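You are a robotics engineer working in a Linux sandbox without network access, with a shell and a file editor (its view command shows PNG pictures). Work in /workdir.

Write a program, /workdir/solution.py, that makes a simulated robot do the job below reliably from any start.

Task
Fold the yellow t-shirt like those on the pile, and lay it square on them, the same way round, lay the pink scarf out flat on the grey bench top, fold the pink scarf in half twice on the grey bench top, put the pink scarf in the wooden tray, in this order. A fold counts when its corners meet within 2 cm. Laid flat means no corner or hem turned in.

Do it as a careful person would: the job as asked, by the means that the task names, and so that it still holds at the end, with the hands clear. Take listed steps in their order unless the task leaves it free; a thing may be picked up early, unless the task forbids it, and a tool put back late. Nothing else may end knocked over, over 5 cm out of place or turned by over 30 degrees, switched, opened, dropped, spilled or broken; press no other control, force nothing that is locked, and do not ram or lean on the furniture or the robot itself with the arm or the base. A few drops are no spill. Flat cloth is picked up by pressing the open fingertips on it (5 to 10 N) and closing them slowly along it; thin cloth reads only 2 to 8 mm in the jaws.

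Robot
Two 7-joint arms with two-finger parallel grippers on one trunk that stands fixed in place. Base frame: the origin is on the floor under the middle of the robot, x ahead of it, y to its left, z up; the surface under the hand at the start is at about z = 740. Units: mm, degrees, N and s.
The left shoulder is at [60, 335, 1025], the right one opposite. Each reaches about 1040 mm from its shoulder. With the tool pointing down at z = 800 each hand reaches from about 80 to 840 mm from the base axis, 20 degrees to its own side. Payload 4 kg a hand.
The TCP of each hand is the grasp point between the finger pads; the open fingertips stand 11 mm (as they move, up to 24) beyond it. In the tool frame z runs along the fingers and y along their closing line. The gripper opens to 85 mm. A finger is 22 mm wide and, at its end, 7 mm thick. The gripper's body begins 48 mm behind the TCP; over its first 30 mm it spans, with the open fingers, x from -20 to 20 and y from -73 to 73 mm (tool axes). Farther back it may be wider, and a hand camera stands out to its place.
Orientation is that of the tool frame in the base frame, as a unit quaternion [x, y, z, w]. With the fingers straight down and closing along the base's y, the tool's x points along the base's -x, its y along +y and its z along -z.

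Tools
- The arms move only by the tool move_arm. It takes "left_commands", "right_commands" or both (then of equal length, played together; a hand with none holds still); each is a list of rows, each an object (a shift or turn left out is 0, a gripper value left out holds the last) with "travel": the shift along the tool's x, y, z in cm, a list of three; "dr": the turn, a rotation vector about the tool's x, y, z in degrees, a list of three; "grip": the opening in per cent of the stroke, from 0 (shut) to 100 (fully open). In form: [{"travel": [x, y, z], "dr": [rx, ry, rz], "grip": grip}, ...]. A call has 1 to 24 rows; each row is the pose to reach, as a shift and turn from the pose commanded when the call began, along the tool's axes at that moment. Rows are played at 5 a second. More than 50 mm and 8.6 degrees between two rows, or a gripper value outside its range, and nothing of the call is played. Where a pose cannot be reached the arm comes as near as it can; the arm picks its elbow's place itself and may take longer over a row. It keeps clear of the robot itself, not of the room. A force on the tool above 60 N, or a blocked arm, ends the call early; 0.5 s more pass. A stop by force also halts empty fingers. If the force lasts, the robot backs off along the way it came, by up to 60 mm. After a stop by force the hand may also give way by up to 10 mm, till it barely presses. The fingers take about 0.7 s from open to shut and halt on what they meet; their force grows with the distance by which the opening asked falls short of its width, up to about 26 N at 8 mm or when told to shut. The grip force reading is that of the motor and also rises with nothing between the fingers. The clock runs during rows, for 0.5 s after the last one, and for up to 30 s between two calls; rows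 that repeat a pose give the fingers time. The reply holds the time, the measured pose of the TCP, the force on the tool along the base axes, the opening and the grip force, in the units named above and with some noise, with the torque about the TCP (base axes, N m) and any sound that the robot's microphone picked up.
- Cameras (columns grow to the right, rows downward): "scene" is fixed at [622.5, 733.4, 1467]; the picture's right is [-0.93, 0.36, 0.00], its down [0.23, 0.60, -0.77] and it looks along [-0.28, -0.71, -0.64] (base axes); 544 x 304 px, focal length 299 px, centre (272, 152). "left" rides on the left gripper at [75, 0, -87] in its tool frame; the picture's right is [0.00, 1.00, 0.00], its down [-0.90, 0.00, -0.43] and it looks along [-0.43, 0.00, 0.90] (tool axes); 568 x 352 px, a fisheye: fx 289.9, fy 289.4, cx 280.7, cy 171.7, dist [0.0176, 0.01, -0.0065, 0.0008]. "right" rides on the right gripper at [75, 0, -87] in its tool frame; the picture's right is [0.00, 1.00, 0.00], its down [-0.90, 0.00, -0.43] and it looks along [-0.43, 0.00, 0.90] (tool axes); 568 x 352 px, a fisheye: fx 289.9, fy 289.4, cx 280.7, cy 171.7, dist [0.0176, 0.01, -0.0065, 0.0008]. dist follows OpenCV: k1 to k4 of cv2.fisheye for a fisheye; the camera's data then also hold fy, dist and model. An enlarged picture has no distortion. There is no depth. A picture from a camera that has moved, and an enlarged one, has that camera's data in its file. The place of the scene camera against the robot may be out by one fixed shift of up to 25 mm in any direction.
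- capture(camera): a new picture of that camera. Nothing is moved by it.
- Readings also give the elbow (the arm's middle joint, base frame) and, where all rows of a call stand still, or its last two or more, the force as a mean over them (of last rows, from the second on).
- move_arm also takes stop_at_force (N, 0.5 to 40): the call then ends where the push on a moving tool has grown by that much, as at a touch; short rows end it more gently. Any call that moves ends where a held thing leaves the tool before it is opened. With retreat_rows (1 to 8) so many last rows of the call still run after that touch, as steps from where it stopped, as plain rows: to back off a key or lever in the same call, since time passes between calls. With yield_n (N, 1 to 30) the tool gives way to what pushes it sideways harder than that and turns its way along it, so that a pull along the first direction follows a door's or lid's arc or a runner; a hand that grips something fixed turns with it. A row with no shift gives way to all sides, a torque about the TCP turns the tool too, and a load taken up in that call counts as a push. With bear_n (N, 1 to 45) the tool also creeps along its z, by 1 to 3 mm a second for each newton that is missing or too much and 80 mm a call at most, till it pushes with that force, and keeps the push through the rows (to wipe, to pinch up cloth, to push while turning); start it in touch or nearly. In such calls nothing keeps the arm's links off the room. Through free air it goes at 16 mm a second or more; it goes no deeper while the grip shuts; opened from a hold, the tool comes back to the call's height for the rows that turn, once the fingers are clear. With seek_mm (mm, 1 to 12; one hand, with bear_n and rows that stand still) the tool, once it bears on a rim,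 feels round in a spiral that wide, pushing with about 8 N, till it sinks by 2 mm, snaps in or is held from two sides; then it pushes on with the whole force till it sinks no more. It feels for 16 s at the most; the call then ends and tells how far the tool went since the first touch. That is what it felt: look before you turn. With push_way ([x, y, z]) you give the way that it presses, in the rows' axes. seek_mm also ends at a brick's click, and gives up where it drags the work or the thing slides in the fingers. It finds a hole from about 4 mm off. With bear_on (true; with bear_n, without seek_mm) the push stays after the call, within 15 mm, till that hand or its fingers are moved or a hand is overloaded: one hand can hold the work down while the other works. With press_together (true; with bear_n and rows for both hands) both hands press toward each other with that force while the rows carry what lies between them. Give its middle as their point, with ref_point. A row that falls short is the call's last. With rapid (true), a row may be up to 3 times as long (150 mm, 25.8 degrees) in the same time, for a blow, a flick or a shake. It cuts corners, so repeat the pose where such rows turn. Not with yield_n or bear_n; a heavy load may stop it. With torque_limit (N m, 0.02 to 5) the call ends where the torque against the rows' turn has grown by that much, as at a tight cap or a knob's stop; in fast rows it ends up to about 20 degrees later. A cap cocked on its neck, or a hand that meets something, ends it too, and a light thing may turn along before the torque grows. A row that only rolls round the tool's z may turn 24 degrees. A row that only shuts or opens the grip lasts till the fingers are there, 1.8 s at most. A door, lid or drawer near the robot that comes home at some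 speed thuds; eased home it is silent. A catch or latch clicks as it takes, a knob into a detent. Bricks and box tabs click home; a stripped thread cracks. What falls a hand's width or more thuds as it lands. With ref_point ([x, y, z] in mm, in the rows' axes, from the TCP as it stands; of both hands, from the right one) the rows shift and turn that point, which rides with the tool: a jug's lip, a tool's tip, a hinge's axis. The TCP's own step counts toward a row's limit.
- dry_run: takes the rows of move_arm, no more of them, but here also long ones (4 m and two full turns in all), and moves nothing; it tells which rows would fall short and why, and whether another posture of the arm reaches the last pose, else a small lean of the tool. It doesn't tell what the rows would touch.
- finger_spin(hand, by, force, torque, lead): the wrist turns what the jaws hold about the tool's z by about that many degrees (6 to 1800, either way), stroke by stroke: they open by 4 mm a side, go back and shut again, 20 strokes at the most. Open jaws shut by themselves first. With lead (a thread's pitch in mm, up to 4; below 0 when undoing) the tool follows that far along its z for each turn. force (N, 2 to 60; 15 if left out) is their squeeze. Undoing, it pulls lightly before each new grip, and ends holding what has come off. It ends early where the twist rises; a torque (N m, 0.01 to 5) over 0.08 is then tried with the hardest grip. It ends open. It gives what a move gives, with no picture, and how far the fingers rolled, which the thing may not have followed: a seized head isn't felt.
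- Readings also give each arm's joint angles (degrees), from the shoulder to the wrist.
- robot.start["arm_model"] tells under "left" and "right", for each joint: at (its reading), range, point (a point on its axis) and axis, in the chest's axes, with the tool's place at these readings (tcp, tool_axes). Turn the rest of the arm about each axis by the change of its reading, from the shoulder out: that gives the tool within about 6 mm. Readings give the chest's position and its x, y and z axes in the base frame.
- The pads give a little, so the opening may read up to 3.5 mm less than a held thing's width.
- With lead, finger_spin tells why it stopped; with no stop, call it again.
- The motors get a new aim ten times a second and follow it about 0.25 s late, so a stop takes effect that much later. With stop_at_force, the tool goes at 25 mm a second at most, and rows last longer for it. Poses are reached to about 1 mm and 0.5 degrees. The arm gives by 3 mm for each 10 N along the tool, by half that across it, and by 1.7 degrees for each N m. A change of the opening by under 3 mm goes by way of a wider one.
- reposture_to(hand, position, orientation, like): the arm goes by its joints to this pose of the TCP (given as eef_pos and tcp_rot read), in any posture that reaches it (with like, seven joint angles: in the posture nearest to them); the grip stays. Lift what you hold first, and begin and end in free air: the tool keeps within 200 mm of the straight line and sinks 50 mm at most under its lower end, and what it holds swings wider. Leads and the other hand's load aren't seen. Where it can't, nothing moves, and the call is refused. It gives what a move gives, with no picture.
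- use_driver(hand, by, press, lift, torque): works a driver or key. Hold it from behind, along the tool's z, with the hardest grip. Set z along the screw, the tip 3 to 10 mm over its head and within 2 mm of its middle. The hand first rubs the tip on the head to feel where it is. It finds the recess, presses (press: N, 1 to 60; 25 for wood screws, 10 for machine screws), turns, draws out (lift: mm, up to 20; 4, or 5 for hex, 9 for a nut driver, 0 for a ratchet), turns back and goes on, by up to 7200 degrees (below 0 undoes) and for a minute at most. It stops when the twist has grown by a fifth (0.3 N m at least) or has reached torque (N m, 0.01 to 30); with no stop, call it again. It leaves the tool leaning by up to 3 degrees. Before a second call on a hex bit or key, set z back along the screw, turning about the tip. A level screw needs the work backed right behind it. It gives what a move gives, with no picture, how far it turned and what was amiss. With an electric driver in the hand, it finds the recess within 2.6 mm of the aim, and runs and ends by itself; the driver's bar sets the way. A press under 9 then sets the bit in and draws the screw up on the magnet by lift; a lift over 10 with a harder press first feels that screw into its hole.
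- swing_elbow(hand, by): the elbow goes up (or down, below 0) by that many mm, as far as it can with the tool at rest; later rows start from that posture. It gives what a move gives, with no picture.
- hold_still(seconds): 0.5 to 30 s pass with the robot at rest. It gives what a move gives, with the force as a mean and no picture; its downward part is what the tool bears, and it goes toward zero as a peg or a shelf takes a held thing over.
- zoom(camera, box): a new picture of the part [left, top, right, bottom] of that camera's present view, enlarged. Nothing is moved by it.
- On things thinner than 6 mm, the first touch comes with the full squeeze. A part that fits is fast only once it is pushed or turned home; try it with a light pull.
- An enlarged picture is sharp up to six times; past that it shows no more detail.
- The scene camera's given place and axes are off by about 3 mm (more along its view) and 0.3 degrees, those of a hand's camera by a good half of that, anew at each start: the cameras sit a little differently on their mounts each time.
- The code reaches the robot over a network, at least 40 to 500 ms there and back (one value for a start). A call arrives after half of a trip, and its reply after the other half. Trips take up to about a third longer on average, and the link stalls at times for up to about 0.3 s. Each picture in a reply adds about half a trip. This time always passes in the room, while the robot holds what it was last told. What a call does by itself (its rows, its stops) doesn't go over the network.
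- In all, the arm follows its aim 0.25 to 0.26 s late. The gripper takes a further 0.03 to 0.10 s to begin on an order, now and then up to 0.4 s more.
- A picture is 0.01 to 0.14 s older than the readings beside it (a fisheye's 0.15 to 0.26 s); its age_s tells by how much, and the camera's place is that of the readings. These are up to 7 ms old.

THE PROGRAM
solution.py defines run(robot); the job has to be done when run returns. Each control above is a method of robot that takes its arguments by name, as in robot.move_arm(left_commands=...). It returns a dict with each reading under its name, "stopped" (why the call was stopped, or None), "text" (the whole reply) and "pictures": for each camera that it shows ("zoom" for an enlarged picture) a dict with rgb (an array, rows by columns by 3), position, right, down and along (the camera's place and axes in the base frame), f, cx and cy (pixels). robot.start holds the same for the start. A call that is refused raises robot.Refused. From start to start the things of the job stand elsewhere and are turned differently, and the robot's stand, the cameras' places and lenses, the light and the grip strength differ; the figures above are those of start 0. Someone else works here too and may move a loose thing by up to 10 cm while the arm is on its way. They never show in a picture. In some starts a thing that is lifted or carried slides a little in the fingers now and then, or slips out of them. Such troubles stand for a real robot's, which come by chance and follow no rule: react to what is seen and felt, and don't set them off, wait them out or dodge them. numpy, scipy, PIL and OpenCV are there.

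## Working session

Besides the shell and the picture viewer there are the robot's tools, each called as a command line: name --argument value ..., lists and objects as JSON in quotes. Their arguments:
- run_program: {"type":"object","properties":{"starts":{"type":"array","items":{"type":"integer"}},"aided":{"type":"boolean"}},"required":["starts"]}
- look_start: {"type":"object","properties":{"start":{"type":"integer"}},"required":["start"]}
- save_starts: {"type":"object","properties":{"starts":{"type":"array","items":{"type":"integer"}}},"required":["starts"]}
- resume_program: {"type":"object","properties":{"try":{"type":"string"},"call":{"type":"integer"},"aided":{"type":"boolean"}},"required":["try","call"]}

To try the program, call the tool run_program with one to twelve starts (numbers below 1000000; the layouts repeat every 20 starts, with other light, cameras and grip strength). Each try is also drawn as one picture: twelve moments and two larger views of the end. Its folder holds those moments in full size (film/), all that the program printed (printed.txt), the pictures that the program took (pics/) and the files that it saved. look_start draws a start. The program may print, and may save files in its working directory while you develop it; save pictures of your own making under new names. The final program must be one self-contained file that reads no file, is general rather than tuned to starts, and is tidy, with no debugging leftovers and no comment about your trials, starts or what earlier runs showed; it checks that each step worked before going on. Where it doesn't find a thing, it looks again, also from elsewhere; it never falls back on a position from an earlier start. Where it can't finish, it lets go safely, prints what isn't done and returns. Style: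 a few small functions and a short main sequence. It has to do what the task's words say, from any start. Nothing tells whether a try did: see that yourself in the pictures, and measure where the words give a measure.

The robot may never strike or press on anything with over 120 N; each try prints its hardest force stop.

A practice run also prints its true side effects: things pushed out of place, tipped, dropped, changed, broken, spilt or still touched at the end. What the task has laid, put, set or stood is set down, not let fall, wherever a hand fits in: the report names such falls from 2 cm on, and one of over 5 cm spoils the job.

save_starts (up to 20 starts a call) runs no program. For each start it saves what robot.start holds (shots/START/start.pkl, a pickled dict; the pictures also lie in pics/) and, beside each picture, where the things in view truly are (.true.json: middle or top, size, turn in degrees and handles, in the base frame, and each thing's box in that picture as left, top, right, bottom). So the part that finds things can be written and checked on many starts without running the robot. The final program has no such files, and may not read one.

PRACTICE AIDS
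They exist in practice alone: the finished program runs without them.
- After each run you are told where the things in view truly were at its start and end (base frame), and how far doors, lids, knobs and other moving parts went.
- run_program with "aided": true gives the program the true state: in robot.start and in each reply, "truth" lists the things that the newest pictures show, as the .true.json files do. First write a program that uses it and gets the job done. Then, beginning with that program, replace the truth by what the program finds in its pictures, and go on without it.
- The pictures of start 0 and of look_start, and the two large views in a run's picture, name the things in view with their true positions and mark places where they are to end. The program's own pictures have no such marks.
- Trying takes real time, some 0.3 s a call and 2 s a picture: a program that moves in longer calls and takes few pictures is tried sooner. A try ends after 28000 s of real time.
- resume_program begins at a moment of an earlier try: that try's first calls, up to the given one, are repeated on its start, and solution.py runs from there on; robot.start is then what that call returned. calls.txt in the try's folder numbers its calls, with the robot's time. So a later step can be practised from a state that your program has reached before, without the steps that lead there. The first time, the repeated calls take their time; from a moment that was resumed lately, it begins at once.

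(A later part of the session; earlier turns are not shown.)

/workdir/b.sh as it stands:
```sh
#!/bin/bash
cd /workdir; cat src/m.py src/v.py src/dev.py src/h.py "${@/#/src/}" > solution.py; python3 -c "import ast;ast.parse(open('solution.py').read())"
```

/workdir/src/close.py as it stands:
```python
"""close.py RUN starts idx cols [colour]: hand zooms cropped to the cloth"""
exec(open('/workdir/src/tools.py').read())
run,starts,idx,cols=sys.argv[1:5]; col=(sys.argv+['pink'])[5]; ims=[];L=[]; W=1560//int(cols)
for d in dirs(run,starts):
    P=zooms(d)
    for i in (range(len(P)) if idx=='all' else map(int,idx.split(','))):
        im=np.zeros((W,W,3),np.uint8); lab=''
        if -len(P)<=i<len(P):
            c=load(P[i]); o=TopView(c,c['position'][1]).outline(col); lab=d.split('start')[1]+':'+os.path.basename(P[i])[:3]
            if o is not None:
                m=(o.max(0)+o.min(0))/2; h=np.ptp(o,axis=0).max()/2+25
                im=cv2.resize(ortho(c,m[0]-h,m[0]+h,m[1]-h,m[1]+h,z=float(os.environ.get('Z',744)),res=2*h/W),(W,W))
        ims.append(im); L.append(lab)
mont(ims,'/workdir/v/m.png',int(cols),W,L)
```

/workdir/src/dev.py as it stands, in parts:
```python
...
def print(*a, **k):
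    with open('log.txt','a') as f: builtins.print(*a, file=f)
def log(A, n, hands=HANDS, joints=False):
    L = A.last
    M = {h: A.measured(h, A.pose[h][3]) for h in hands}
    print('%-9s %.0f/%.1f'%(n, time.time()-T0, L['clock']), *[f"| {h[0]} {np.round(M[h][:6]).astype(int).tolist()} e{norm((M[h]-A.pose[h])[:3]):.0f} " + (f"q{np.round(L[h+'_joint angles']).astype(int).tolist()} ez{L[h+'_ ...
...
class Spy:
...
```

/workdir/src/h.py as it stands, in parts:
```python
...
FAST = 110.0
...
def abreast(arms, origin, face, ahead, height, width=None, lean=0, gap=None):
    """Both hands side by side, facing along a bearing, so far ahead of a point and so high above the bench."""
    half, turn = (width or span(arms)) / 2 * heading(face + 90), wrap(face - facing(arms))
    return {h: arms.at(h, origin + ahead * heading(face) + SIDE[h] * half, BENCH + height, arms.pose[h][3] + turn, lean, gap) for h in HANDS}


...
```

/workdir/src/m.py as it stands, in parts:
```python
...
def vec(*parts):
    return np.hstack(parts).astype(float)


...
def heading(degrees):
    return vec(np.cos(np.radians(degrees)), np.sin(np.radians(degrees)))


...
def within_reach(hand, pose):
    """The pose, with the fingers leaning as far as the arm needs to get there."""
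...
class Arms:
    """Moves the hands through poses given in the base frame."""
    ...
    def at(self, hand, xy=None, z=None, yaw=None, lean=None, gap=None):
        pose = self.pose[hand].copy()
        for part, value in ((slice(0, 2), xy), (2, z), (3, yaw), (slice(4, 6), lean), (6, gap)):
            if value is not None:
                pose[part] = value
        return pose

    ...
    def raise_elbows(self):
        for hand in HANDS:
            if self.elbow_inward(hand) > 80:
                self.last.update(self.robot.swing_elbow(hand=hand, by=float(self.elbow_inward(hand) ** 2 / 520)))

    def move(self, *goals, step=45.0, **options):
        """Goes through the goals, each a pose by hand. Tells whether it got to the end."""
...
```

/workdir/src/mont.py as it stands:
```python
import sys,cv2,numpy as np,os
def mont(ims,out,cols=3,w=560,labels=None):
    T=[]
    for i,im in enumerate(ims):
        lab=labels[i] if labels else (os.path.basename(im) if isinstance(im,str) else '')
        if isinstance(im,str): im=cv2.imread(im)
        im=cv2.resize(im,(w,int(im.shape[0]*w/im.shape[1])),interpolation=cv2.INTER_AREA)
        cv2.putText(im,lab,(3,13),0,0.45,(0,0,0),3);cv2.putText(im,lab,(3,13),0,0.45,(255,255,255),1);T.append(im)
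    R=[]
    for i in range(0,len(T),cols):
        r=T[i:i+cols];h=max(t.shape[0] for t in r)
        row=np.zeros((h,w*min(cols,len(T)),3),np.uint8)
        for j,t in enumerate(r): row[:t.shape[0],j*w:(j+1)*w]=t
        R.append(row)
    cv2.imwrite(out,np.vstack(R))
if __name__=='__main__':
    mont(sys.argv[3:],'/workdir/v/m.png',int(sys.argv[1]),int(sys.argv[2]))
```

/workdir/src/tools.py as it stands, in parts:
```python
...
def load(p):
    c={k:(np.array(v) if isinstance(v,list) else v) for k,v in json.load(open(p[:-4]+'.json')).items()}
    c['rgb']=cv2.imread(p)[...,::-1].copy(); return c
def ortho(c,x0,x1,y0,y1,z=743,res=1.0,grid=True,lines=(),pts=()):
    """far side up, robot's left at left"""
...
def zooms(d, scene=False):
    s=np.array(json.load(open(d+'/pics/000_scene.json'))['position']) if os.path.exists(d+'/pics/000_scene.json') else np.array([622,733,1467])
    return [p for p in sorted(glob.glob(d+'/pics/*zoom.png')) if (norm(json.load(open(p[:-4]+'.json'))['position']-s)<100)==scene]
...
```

View /workdir/v/a.png

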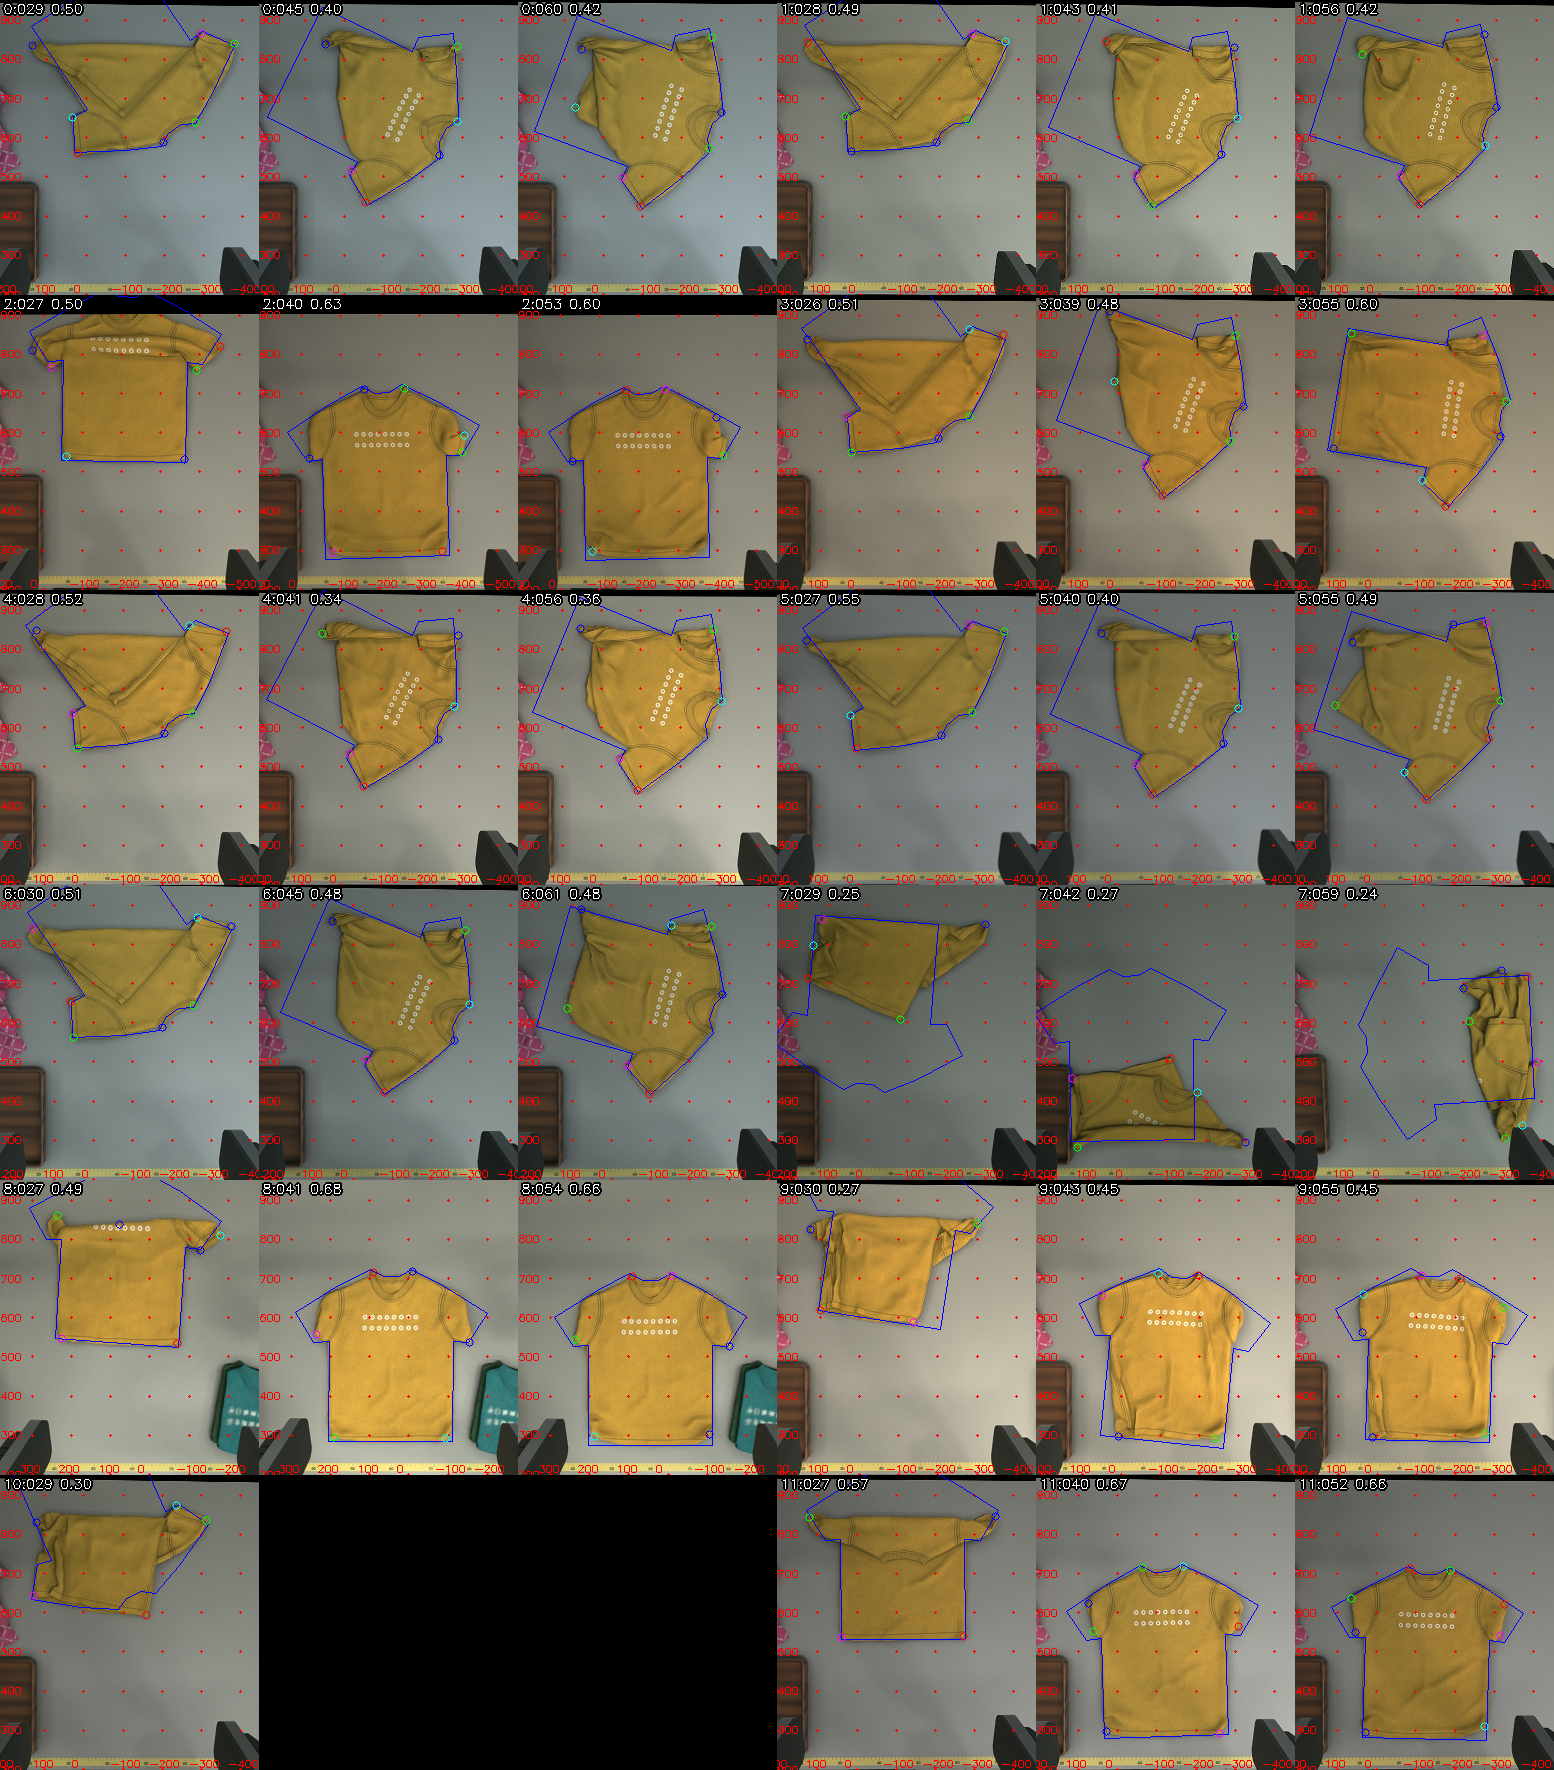

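```bash
cd /workdir; python3 - <<'E'
import json
for s in (0,2,8):
  for t in json.load(open(f'shots/{s}/pics/000_right.true.json'))['things']:
    if 'yellow' not in t['name'] and 'bench' not in t['name']: print(s,t)
E
cat runs/012_start11/log.txt | cut -c1-220; python3 src/close.py 012 11 all 3 yellow; cp v/m.png v/a.png; cat runs/026_start10/printed.txt | head -20
```

```text
0 {'name': 'pink scarf', 'centre': [643.0, 284.0, 757.0], 'corners': [[544.0, 394.0, 754.0], [535.0, 169.0, 741.0], [734.0, 224.0, 762.0], [706.0, 363.0, 741.0]], 'top_z': 798.0, 'own_corners': [[676.0, 250.0, 741.0], [706.0, 363.0, 741.0], [545.0, 371.0, 741.0], [535.0, 169.0, 741.0]], 'lies_open': 0.37, 'box': [452, 140, 544, 260]}
0 {'name': 'wooden tray', 'top': [363.0, 240.0, 746.0], 'size': [224.0, 224.0], 'yaw': -90.0}
0 {'name': 'wooden tray', 'centre': [363.0, 240.0, 754.0], 'size': [240.0, 240.0, 28.0], 'yaw': -90.0, 'tilt': 0, 'foot_top_z': [740.0, 768.0], 'box': [433, -18, 585, 148]}
2 {'name': 'pink scarf', 'centre': [643.0, 184.0, 757.0], 'corners': [[544.0, 294.0, 754.0], [535.0, 69.0, 741.0], [734.0, 124.0, 762.0], [706.0, 263.0, 741.0]], 'top_z': 798.0, 'own_corners': [[676.0, 150.0, 741.0], [706.0, 263.0, 741.0], [545.0, 271.0, 741.0], [535.0, 69.0, 741.0]], 'lies_open': 0.37, 'box': [512, 122, 589, 245]}
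2 {'name': 'wooden tray', 'top': [364.0, 122.0, 746.0], 'size': [224.0, 224.0], 'yaw': -90.0}
2 {'name': 'wooden tray', 'centre': [364.0, 122.0, 754.0], 'size': [240.0, 240.0, 28.0], 'yaw': -90.0, 'tilt': 0, 'foot_top_z': [740.0, 768.0], 'box': [484, -40, 617, 137]}
2 {'name': 'folded teal t-shirt', 'centre': [362.0, -697.0, 771.0], 'size': [189.0, 229.0, 21.0], 'yaw': -87.0, 'tilt': 0, 'foot_top_z': [761.0, 782.0], 'box': [9, -60, 166, 121]}
2 {'name': 'folded green t-shirt', 'centre': [373.0, -692.0, 750.0], 'size': [189.0, 229.0, 21.0], 'yaw': -90.0, 'tilt': 0, 'foot_top_z': [738.0, 762.0], 'box': [78, -50, 172, 111]}
8 {'name': 'pink scarf', 'centre': [643.0, 584.0, 757.0], 'corners': [[544.0, 694.0, 754.0], [535.0, 469.0, 741.0], [734.0, 524.0, 762.0], [706.0, 663.0, 741.0]], 'top_z': 798.0, 'own_corners': [[676.0, 550.0, 741.0], [706.0, 663.0, 741.0], [545.0, 671.0, 741.0], [535.0, 469.0, 741.0]], 'lies_open': 0.37, 'box': [474, 165, 557, 270]}
8 {'name': 'wooden tray', 'top': [361.0, 516.0, 746.0], 'size': [224.0, 224.0], 'yaw': -89.0}
8 {'name': 'wooden tray', 'centre': [361.0, 516.0, 754.0], 'size': [240.0, 240.0, 28.0], 'yaw': -89.0, 'tilt': 0, 'foot_top_z': [740.0, 768.0], 'box': [459, 20, 590, 167]}
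8 {'name': 'folded teal t-shirt', 'centre': [367.0, -264.0, 771.0], 'size': [189.0, 229.0, 21.0], 'yaw': -101.0, 'tilt': 0, 'foot_top_z': [761.0, 782.0], 'box': [43, 16, 156, 168]}
Tue Dec 22 15:27:22 2026
fit 0.6762163159339682 [ 283.99338821 -124.76797998] 1.7999221407627317
press     9/79.4 | l [297, -31, 740, 2, 0, 0] e4 F[0, 1, 12] w45.6 | r [688, -24, 739, 2, 0, 0] e9 F[0, -1, 10] w46.0
press     14/80.3 | l [297, -31, 740, 2, 0, 0] e2 F[1, 1, 10] w45.6 | r [688, -24, 739, 2, 0, 0] e9 F[0, -2, 10] w46.0
press     20/81.3 | l [297, -31, 740, 2, 0, 0] e2 F[1, 2, 6] w45.6 | r [688, -24, 739, 2, 0, -1] e8 F[0, -1, 8] w46.0
shut      52/87.1 | l [297, -32, 742, 2, 0, 0] e4 F[-1, 0, 11] w3.9 | r [688, -23, 742, 2, 0, 0] e9 F[0, -1, 11] w3.4
hang      70/89.9 | l [353, 55, 1073, -25, 0, 0] e5 F[0, 0, -1] w3.4 | r [710, -114, 1071, -25, 12, 4] e5 F[-1, 1, 0] w3.4
folded    118/96.6 | l [343, 23, 745, -25, 0, 0] e2 F[-1, 0, 6] w3.9 | r [700, -140, 743, -25, 0, 0] e4 F[-1, -1, 5] w3.4
released  140/99.3 | l [344, 24, 800, -25, 0, 0] e4 F[0, -1, 1] w55.5 | r [699, -140, 799, -25, 0, 0] e6 F[0, 0, 0] w55.3
   pic 11 zoom right
   truth yell {own_corners: [[313, -12, 743], [290, -52, 742], [609, -91, 741], [586, -224, 745]], neck: [675, -228, 742], lies_open: 0.48, top_z: 765.0}
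   truth pink {own_corners: [[676, 250, 741], [706, 364, 741], [545, 371, 741], [535, 169, 741]], lies_open: 0.37, top_z: 798.0}
strip [ 494.46435547 -122.49850464] -22.34673309326172 [446.22061033 173.19514554]
press     158/106.9 | l [512, -73, 746, -112, -10, -23] e3 F[-1, 1, 10] w45.9 | r [470, -187, 741, -112, 0, 0] e5 F[-2, 0, 16] w46.4
press     164/107.9 | l [512, -73, 746, -112, -10, -23] e2 F[-1, 0, 9] w45.9 | r [470, -187, 742, -112, 0, 0] e4 F[-2, -1, 12] w46.0
press     172/108.8 | l [512, -73, 746, -112, -10, -23] e1 F[-1, 0, 8] w45.9 | r [470, -187, 742, -112, 0, 0] e4 F[0, 0, 7] w45.3
shut      189/111.0 | l [514, -73, 748, -112, -9, -23] e4 F[0, 0, 10] w6.7 | r [471, -187, 744, -112, 0, 0] e5 F[-1, 1, 12] w6.8
hang      208/113.2 | l [511, -69, 1007, -112, -10, -23] e6 F[0, 0, 0] w6.0 | r [470, -187, 1006, -112, 0, 0] e6 F[0, 0, 0] w6.5
over      233/116.9 | l [484, -529, 1010, -79, 19, -52] e4 q[68, 63, 27, 33, -48, 36, 38] ez1214 | r [511, -651, 1007, -79, 0, 0] e6 q[-22, 36, 27, 62, -15, 85, -33] ez1365
   pic 19 capture scene
   truth yell {own_corners: [[482, -558, 816], [492, -622, 797], [474, -574, 865], [525, -634, 891]], neck: [531, -611, 820], lies_open: 0.1, top_z: 1030.0}
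on pile   267/120.6 | l [268, -575, 799, -78, 9, -40] e7 F[2, 0, 3] w5.7 | r [297, -695, 790, -79, 1, -1] e10 F[6, -1, 13] w6.8
on pile   267/120.6 | l [268, -575, 799, -78, 9, -40] e7 q[85, 76, 35, 32, -46, 37, 19] ez1122 | r [297, -695, 790, -79, 1, -1] e10 q[-42, 35, 22, 109, -21, 39, -1] ez1366
released  304/124.9 | l [266, -575, 852, -78, 9, -41] e5 F[0, -1, -1] w55.7 | r [291, -697, 843, -79, 0, 0] e6 F[0, -1, 0] w55.7
   pic 23 zoom right
   truth yell {own_corners: [[445, -551, 792], [484, -634, 785], [414, -585, 790], [412, -655, 801]], neck: [471, -622, 793], lies_open: 0.26, top_z: 819.0}
packet (array([ 374.40979004, -616.11547852]), 13.813355445861816, array([215.77123057, 193.41415337])) pile (array([ 366., -618.]), 11.5, 0)
Tue Dec 22 15:32:30 2026
```

View /workdir/v/a.png

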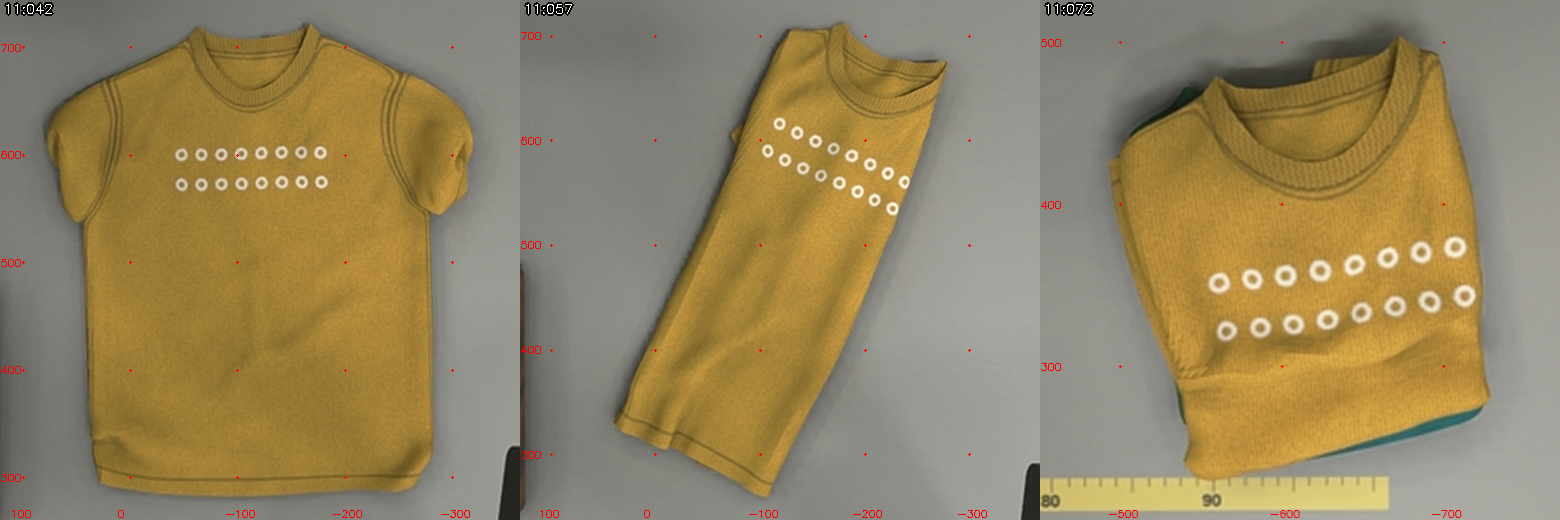

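```bash
cd /workdir; grep -h -E "truth yell|strip|folded" runs/011_start11/log.txt | cut -c1-200; python3 - <<'E'
exec(open('/workdir/src/tools.py').read())
ims=[]
for r in ('011','012'):
    P=zooms(f'runs/{r}_start11'); c=load(P[1]); ims.append(ortho(c,230,760,-330,80,res=.8))
P=zooms('runs/010_start11'); c=load(P[0]); ims.append(ortho(c,200,730,-820,-410,z=781,res=.8))
mont(ims,'v/a.png',3,512,['011','012','pile'])
E
```

```text
   truth yell {own_corners: [[299, 26, 742], [303, -264, 741], [586, -308, 741], [577, 52, 741]], neck: [706, -122, 742], lies_open: 0.9, top_z: 776.0}
   truth yell {own_corners: [[353, 68, 1042], [339, 50, 847], [626, -85, 743], [664, -59, 947]], neck: [722, -123, 983], lies_open: 0.14, top_z: 1096.0}
folded    489/103.6 | l [344, 27, 744, -25, 0, 0] e2 F[-1, -1, 7] w3.6 | r [700, -141, 743, -25, 0, 0] e5 F[-1, -1, 7] w3.6
   truth yell {own_corners: [[318, -8, 742], [307, -46, 741], [629, -72, 741], [602, -204, 745]], neck: [676, -227, 744], lies_open: 0.46, top_z: 767.0}
strip [ 501.14291382 -106.32939148] -21.956649780273438 [443.3924483  183.83696727]
   truth yell {own_corners: [[326, -36, 742], [325, -76, 741], [612, -86, 741], [560, -212, 745]], neck: [629, -249, 744], lies_open: 0.41, top_z: 805.0}
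   truth yell {own_corners: [[481, -584, 757], [490, -644, 797], [495, -592, 830], [529, -652, 821]], neck: [556, -677, 812], lies_open: 0.12, top_z: 1023.0}
   truth yell {own_corners: [[487, -579, 766], [472, -667, 787], [457, -610, 793], [477, -679, 799]], neck: [486, -701, 786], lies_open: 0.21, top_z: 831.0}
```

View /workdir/v/a.png

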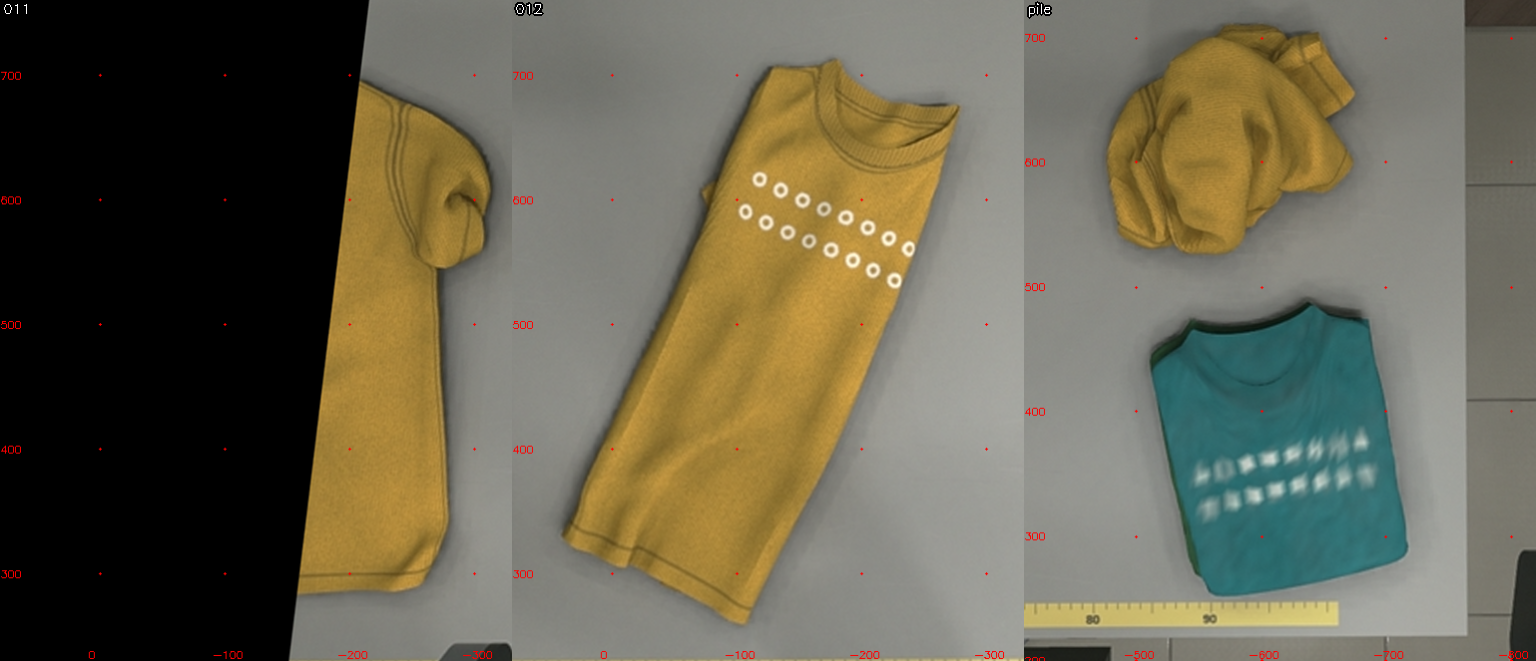

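```bash
cd /workdir; python3 - <<'E'
import json,glob
for s in range(20):
  T={t['name']:t for f in glob.glob(f'shots/{s}/pics/*.true.json') for t in json.load(open(f))['things']}
  t=T.get('folded teal t-shirt') or {}; print(s,t.get('centre'),t.get('yaw'),T['wooden tray']['centre'],T['wooden tray']['yaw'],end='; ')
E
cat > src/e22.py <<'E'
def run(robot):
    robot = Spy(robot); A = Arms(robot)
    for y,f in ((-640,-12),(-700,3),(-700,-12),(-740,0)):
        A.move({'left':A.at('left',(512,-70),1010,-112,25*heading(-112),0),'right':A.at('right',(465,-192),1010,-112,0,0)}, step=FAST); A.raise_elbows()
        def both(*a, **kw):
            g = abreast(A, *a, **kw); g['left'][4:6] = 25*heading(a[1]-90); return g
        P=vec(362,y); print(y,f)
        for x,z in ((130,270),(125,228),(70,215),(-60,95),(-93,85)):
            g=both(P,f,x,z,130); A.move(g); log(A,'%d'%x,joints=True); print('   want', np.round(g['left'][:3]), np.round(within_reach('left',g['left'])[4:6]), A.last['left_elbow'])
        A.move(both(P+[0,150],f,60,270,130))
E
./b.sh e22.py
```

```text
0 None None [363.0, 240.0, 754.0] -90.0; 1 None None [363.0, 240.0, 754.0] -90.0; 2 [362.0, -697.0, 771.0] -87.0 [364.0, 122.0, 754.0] -90.0; 3 None None [363.0, 240.0, 754.0] -90.0; 4 None None [363.0, 240.0, 754.0] -90.0; 5 None None [363.0, 240.0, 754.0] -90.0; 6 [365.0, -584.0, 771.0] -79.0 [363.0, 240.0, 754.0] -90.0; 7 None None [363.0, 240.0, 754.0] -90.0; 8 [367.0, -264.0, 771.0] -101.0 [361.0, 516.0, 754.0] -89.0; 9 None None [363.0, 240.0, 754.0] -90.0; 10 None None [363.0, 240.0, 754.0] -90.0; 11 None None [363.0, 240.0, 754.0] -90.0; 12 [373.0, -515.0, 771.0] -80.0 [363.0, 240.0, 754.0] -90.0; 13 [339.0, -569.0, 771.0] -86.0 [363.0, 240.0, 754.0] -90.0; 14 None None [363.0, 240.0, 754.0] -90.0; 15 None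 None [363.0, 240.0, 754.0] -90.0; 16 [371.0, -437.0, 771.0] -101.0 [361.0, 345.0, 754.0] -87.0; 17 [369.0, -533.0, 771.0] -101.0 [363.0, 240.0, 754.0] -90.0; 18 None None [363.0, 240.0, 754.0] -90.0; 19 None None [363.0, 339.0, 754.0] -92.0; 
```

run_program --starts '[2]'

```text
start 2: the program ran to its end; ended at 97 s after 31 calls; force stops 0; side effects: none; picture: runs/027_start2/film.png
truly, at the start (base frame, mm): yellow t-shirt middle [615.0, -684.0, 774.0], its own corners (two of the hem, then the upper outer ends) [[677.0, -686.0, 742.0], [621.0, -685.0, 741.0], [580.0, -588.0, 741.0], [669.0, -766.0, 741.0]], the middle of its top edge [530.0, -668.0, 745.0], 20% lying open; pink scarf middle [643.0, 184.0, 757.0], its own corners [[676.0, 150.0, 741.0], [706.0, 263.0, 741.0], [545.0, 271.0, 741.0], [535.0, 69.0, 741.0]], 37% lying open; grey bench top top [598.0, -260.0, 740.0], turned 90.0 degrees; wooden tray top [364.0, 122.0, 746.0], turned -90.0 degrees; wooden tray middle [364.0, 122.0, 754.0], turned -90.0 degrees; folded teal t-shirt middle [362.0, -697.0, 771.0], turned -87.0 degrees; folded green t-shirt middle [373.0, -692.0, 750.0], turned -90.0 degrees
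truly, at the end (base frame, mm): yellow t-shirt middle [615.0, -684.0, 774.0], its own corners (two of the hem, then the upper outer ends) [[677.0, -686.0, 742.0], [621.0, -685.0, 741.0], [580.0, -588.0, 741.0], [669.0, -766.0, 741.0]], the middle of its top edge [530.0, -668.0, 745.0], 20% lying open; pink scarf middle [643.0, 184.0, 757.0], its own corners [[676.0, 150.0, 741.0], [706.0, 263.0, 741.0], [545.0, 271.0, 741.0], [535.0, 69.0, 741.0]], 37% lying open; grey bench top top [598.0, -260.0, 740.0], turned 90.0 degrees; wooden tray top [364.0, 122.0, 746.0], turned -90.0 degrees; folded teal t-shirt middle [362.0, -697.0, 771.0], turned -87.0 degrees; folded green t-shirt middle [373.0, -692.0, 750.0], turned -90.0 degrees
```

```bash
cd /workdir; cat runs/027_start2/log.txt | cut -c1-200
```

```text
-640 -12
130       21/6.1 | l [503, -604, 1010, -103, 20, -79] e1 q[52, 80, -46, 27, -46, 5, 120] ez1105 | r [475, -729, 1012, -103, 0, 0] e2 q[-26, 42, 43, 55, -27, 92, -43] ez1336
   want [ 503. -603. 1010.] [ 20. -79.] [324.1, 8.7, 1105.0]
125       27/7.7 | l [499, -602, 972, -103, 19, -76] e4 q[52, 81, -43, 28, -46, 5, 118] ez1090 | r [470, -729, 969, -103, 0, 0] e1 q[-24, 42, 44, 62, -28, 85, -41] ez1333
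   want [ 498. -602.  968.] [ 19. -76.] [320.5, 7.2, 1090.4]
70        35/9.8 | l [444, -591, 955, -103, 11, -63] e1 q[63, 72, 7, 29, -55, 25, 77] ez1158 | r [417, -718, 955, -103, 0, 0] e0 q[-23, 37, 45, 76, -26, 78, -36] ez1357
   want [ 444. -591.  955.] [ 11. -63.] [246.1, -24.0, 1157.8]
-60       41/11.4 | l [318, -564, 836, -103, 1, -45] e2 q[73, 73, 17, 32, -46, 38, 56] ez1146 | r [290, -691, 835, -103, 0, 0] e0 q[-29, 34, 42, 107, -29, 50, -18] ez1372
   want [ 317. -564.  835.] [  1. -45.] [187.2, -52.5, 1146.2]
-93       45/12.3 | l [285, -558, 826, -103, -1, -41] e1 q[75, 73, 19, 31, -43, 42, 51] ez1148 | r [257, -685, 826, -103, 0, 0] e1 q[-31, 33, 43, 112, -30, 47, -12] ez1376
   want [ 285. -557.  825.] [ -1. -41.] [167.0, -59.1, 1148.5]
-700 3
   ! 10 left hand out of reach, approached as far as the arm can: row 2 (row 2: joint 5, 7 at its end (1 is at the shoulder); short by 22.0 mm and 4.0 degrees)
130       91/25.3 | l [490, -606, 1011, -90, 32, -100] e22 q[66, 87, 18, 26, -176, 39, 175] ez1043 | r [495, -757, 1010, -88, 0, 0] e1 q[-32, 47, 37, 42, -26, 97, -32] ez1312
   want [ 488. -628. 1010.] [  36. -103.] [240.9, -49.6, 1043.0]
125       101/28.6 | l [486, -604, 971, -91, 30, -100] e25 q[65, 92, 18, 23, -176, 41, 175] ez1010 | r [490, -758, 968, -88, 0, 0] e1 q[-30, 47, 39, 51, -27, 89, -29] ez1312
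   want [ 483. -629.  968.] [  36. -103.] [241.6, -50.1, 1010.0]
70        116/32.8 | l [431, -605, 957, -90, 16, -68] e0 q[66, 70, 4, 37, -83, 13, 96] ez1164 | r [435, -762, 955, -88, 0, 0] e0 q[-31, 42, 39, 64, -25, 82, -22] ez1334
   want [ 429. -631.  955.] [ 19. -72.] [227.5, -27.6, 1164.1]
-60       123/35.1 | l [298, -638, 834, -88, 10, -59] e2 q[80, 80, 24, 31, -68, 18, 56] ez1098 | r [307, -767, 836, -87, 0, 0] e2 q[-39, 40, 36, 92, -27, 57, -4] ez1345
   want [ 299. -638.  835.] [ 10. -59.] [139.1, -79.8, 1097.5]
-93       127/35.9 | l [268, -638, 823, -88, 9, -57] e3 q[83, 80, 28, 32, -66, 19, 49] ez1098 | r [274, -770, 826, -87, 0, 0] e2 q[-42, 40, 36, 95, -28, 54, 1] ez1346
   want [ 266. -640.  825.] [  8. -57.] [120.9, -80.6, 1097.7]
-700 -12
   ! 18 left hand out of reach, approached as far as the arm can: row 3 (row 3: joint 4 at its end (1 is at the shoulder); short by 18.0 mm and 3.0 degrees)
130       175/50.6 | l [502, -625, 1010, -104, 27, -97] e0 q[61, 95, 23, 1, -163, 22, 169] ez985 | r [475, -767, 1011, -103, 0, 0] e0 q[-33, 46, 39, 45, -27, 96, -44] ez1317
   want [ 503. -663. 1010.] [  29. -102.] [264.8, -34.5, 984.8]
   ! 19 left hand out of reach, approached as far as the arm can: row 1 (row 1: joint 4 at its end (1 is at the shoulder); short by 14.0 mm and 1.0 degrees)
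125       188/54.3 | l [502, -625, 1008, -104, 27, -97] e0 q[61, 95, 22, 1, -164, 22, 170] ez982 | r [475, -773, 1000, -103, 0, 0] e0 q[-33, 46, 39, 46, -27, 94, -43] ez1311
   want [ 498. -662.  968.] [  29. -102.] [266.5, -31.2, 982.3]
   ! 20 left hand out of reach, approached as far as the arm can: row 1 (row 1: joint 4, 5 at its end (1 is at the shoulder); short by 11.0 mm and 1.0 degrees)
70        202/58.2 | l [494, -627, 1002, -104, 27, -98] e0 q[62, 96, 21, 1, -165, 23, 173] ez979 | r [460, -776, 988, -104, 0, 0] e0 q[-33, 45, 39, 51, -27, 91, -41] ez1320
   want [ 444. -651.  955.] [  26. -104.] [263.8, -35.1, 979.3]
-60       218/63.0 | l [316, -624, 837, -103, 4, -58] e2 q[76, 79, 27, 30, -78, 26, 76] ez1102 | r [290, -751, 835, -103, 0, 0] e1 q[-38, 38, 37, 97, -27, 54, -18] ez1354
   want [ 317. -624.  835.] [  4. -58.] [163.5, -67.8, 1102.1]
-93       223/64.5 | l [283, -617, 827, -103, 2, -54] e2 q[79, 78, 32, 30, -72, 31, 66] ez1104 | r [258, -744, 825, -103, 0, 0] e1 q[-40, 37, 36, 102, -27, 50, -14] ez1361
   want [ 285. -617.  825.] [  2. -54.] [142.1, -75.9, 1103.6]
-740 0
   ! 26 left hand out of reach, approached as far as the arm can: row 3 (row 3: joint 4, 5 at its end (1 is at the shoulder); short by 23.0 mm and 3.0 degrees)
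130       270/78.0 | l [492, -630, 1010, -92, 30, -97] e0 q[63, 95, 21, 2, -173, 22, 171] ez988 | r [491, -785, 1012, -92, 0, 0] e0 q[-38, 49, 32, 35, -24, 99, -36] ez1296
   want [ 492. -675. 1010.] [  33. -103.] [254.6, -40.7, 988.1]
   ! 27 left hand out of reach, approached as far as the arm can: row 1 (row 1: joint 4, 5 at its end (1 is at the shoulder); short by 15.0 mm and 2.0 degrees)
125       282/81.7 | l [492, -630, 1009, -92, 30, -97] e0 q[63, 96, 21, 2, -173, 22, 170] ez980 | r [491, -788, 1000, -92, 0, 0] e0 q[-37, 49, 32, 37, -24, 97, -36] ez1295
   want [ 487. -675.  968.] [  33. -103.] [253.8, -40.8, 979.8]
   ! 28 left hand out of reach, approached as far as the arm can: row 1 (row 1: joint 4, 5 at its end (1 is at the shoulder); short by 13.0 mm and 1.0 degrees)
70        293/84.7 | l [489, -631, 1007, -93, 30, -97] e0 q[63, 96, 21, 1, -173, 22, 172] ez980 | r [480, -790, 993, -92, 0, 0] e0 q[-37, 48, 32, 41, -23, 95, -34] ez1303
   want [ 432. -675.  955.] [  29. -105.] [253.6, -40.5, 980.1]
   ! 29 left hand out of reach, approached as far as the arm can: row 4 (row 4: joint 4, 5, 7 at its end (1 is at the shoulder); short by 12.0 mm and 1.0 degrees)
-60       310/88.8 | l [435, -642, 958, -93, 25, -100] e0 q[66, 100, 18, 3, -176, 28, 175] ez954 | r [420, -795, 939, -90, 0, 0] e0 q[-37, 44, 34, 61, -23, 81, -24] ez1324
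   want [ 302. -675.  835.] [  20. -108.] [232.7, -46.1, 953.9]
   ! 30 left hand out of reach, approached as far as the arm can: row 2 (row 2: joint 4, 5, 7 at its end (1 is at the shoulder); short by 12.0 mm and 1.0 degrees)
-93       323/92.3 | l [409, -646, 939, -92, 24, -101] e0 q[68, 101, 16, 5, -176, 31, 176] ez941 | r [390, -798, 917, -90, 0, 0] e0 q[-38, 43, 34, 68, -23, 76, -19] ez1332
   want [ 269. -675.  825.] [  17. -108.] [218.4, -51.9, 941.4]
```

```bash
cd /workdir; cat runs/*/log.txt | grep -h '^   !' | sed -E 's/[-0-9.]+/N/g' | cut -c1-190 | sort | uniq -c | sort -rn | head -30; grep -l -i "left the\|leaves\|slip" runs/*/log.txt | tr '\n' ' '
```

```text
     96    ! N stops so far: N
     35    ! N left hand out of reach, approached as far as the arm can: row N (row N: the arm would meet the other arm; short by N mm and N degrees)
     16    ! N right hand out of reach, approached as far as the arm can: row N
     11    ! N stopped in row N (left hand): the held thing left the tool; the commanded pose is now the measured one
     11    ! N left hand out of reach, approached as far as the arm can: row N (row N: the arm would meet the robot's body; short by N mm and N degrees)
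      9    ! N stopped in row N (right hand): the held thing left the tool; the commanded pose is now the measured one
      8    ! N left hand out of reach, approached as far as the arm can: row N (row N: joint N at its end (N is at the shoulder); short by N mm and N degrees)
      6    ! N left hand out of reach, approached as far as the arm can: row N (row N: the arm would meet the other arm; short by N mm and N degrees) right hand out of reach, approached as far as th
      6    ! N left hand out of reach, approached as far as the arm can: row N (row N: joint N, N at its end (N is at the shoulder); short by N mm and N degrees)
      5    ! N right hand out of reach, approached as far as the arm can: row N (row N: the arm would meet the other arm; short by N mm and N degrees)
      2    ! N stops so far: N, the hardest at N N
      2    ! N stopped in row N (left hand): the arm was blocked (arm near the other arm); the commanded pose is now the measured one
      2    ! N left hand out of reach, approached as far as the arm can: row N (row N: the arm would meet the other arm; short by N mm and N degrees) stops so far: N
      2    ! N left hand out of reach, approached as far as the arm can: row N (row N: joint N, N, N at its end (N is at the shoulder); short by N mm and N degrees)
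      2    ! N left hand out of reach, approached as far as the arm can: row N
      1    ! N stops so far: N, the hardest at N N stopped in row N (left hand): the force on the tool passed its limit at N N (the readings are from after the stop); the commanded pose is now the m
      1    ! N stops so far: N stopped in row N (right hand): the arm was blocked; the commanded pose is now the measured one
      1    ! N stops so far: N stopped in row N (left hand): the arm was blocked; the commanded pose is now the measured one
      1    ! N stops so far: N stopped in row N (left hand): the arm was blocked (hand on the other arm); the commanded pose is now the measured one
      1    ! N right hand out of reach, approached as far as the arm can: row N (row N: the arm would meet the other arm; short by N mm and N degrees) stops so far: N
runs/008_start1/log.txt runs/008_start12/log.txt runs/008_start13/log.txt runs/008_start3/log.txt runs/008_start4/log.txt runs/008_start6/log.txt runs/008_start9/log.txt runs/009_start0/log.txt runs/009_start1/log.txt runs/009_start4/log.txt runs/009_start5/log.txt runs/010_start7/log.txt runs/011_start11/log.txt runs/013_start0/log.txt runs/013_start1/log.txt runs/013_start4/log.txt runs/013_start6/log.txt runs/013_start7/log.txt runs/013_start9/log.txt runs/014_start1/log.txt runs/014_start10/log.txt runs/014_start12/log.txt runs/014_start4/log.txt runs/014_start5/log.txt runs/014_start9/log.txt runs/015_start3/log.txt runs/017_start11/log.txt runs/017_start6/log.txt runs/022_start3/log.txt 
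```

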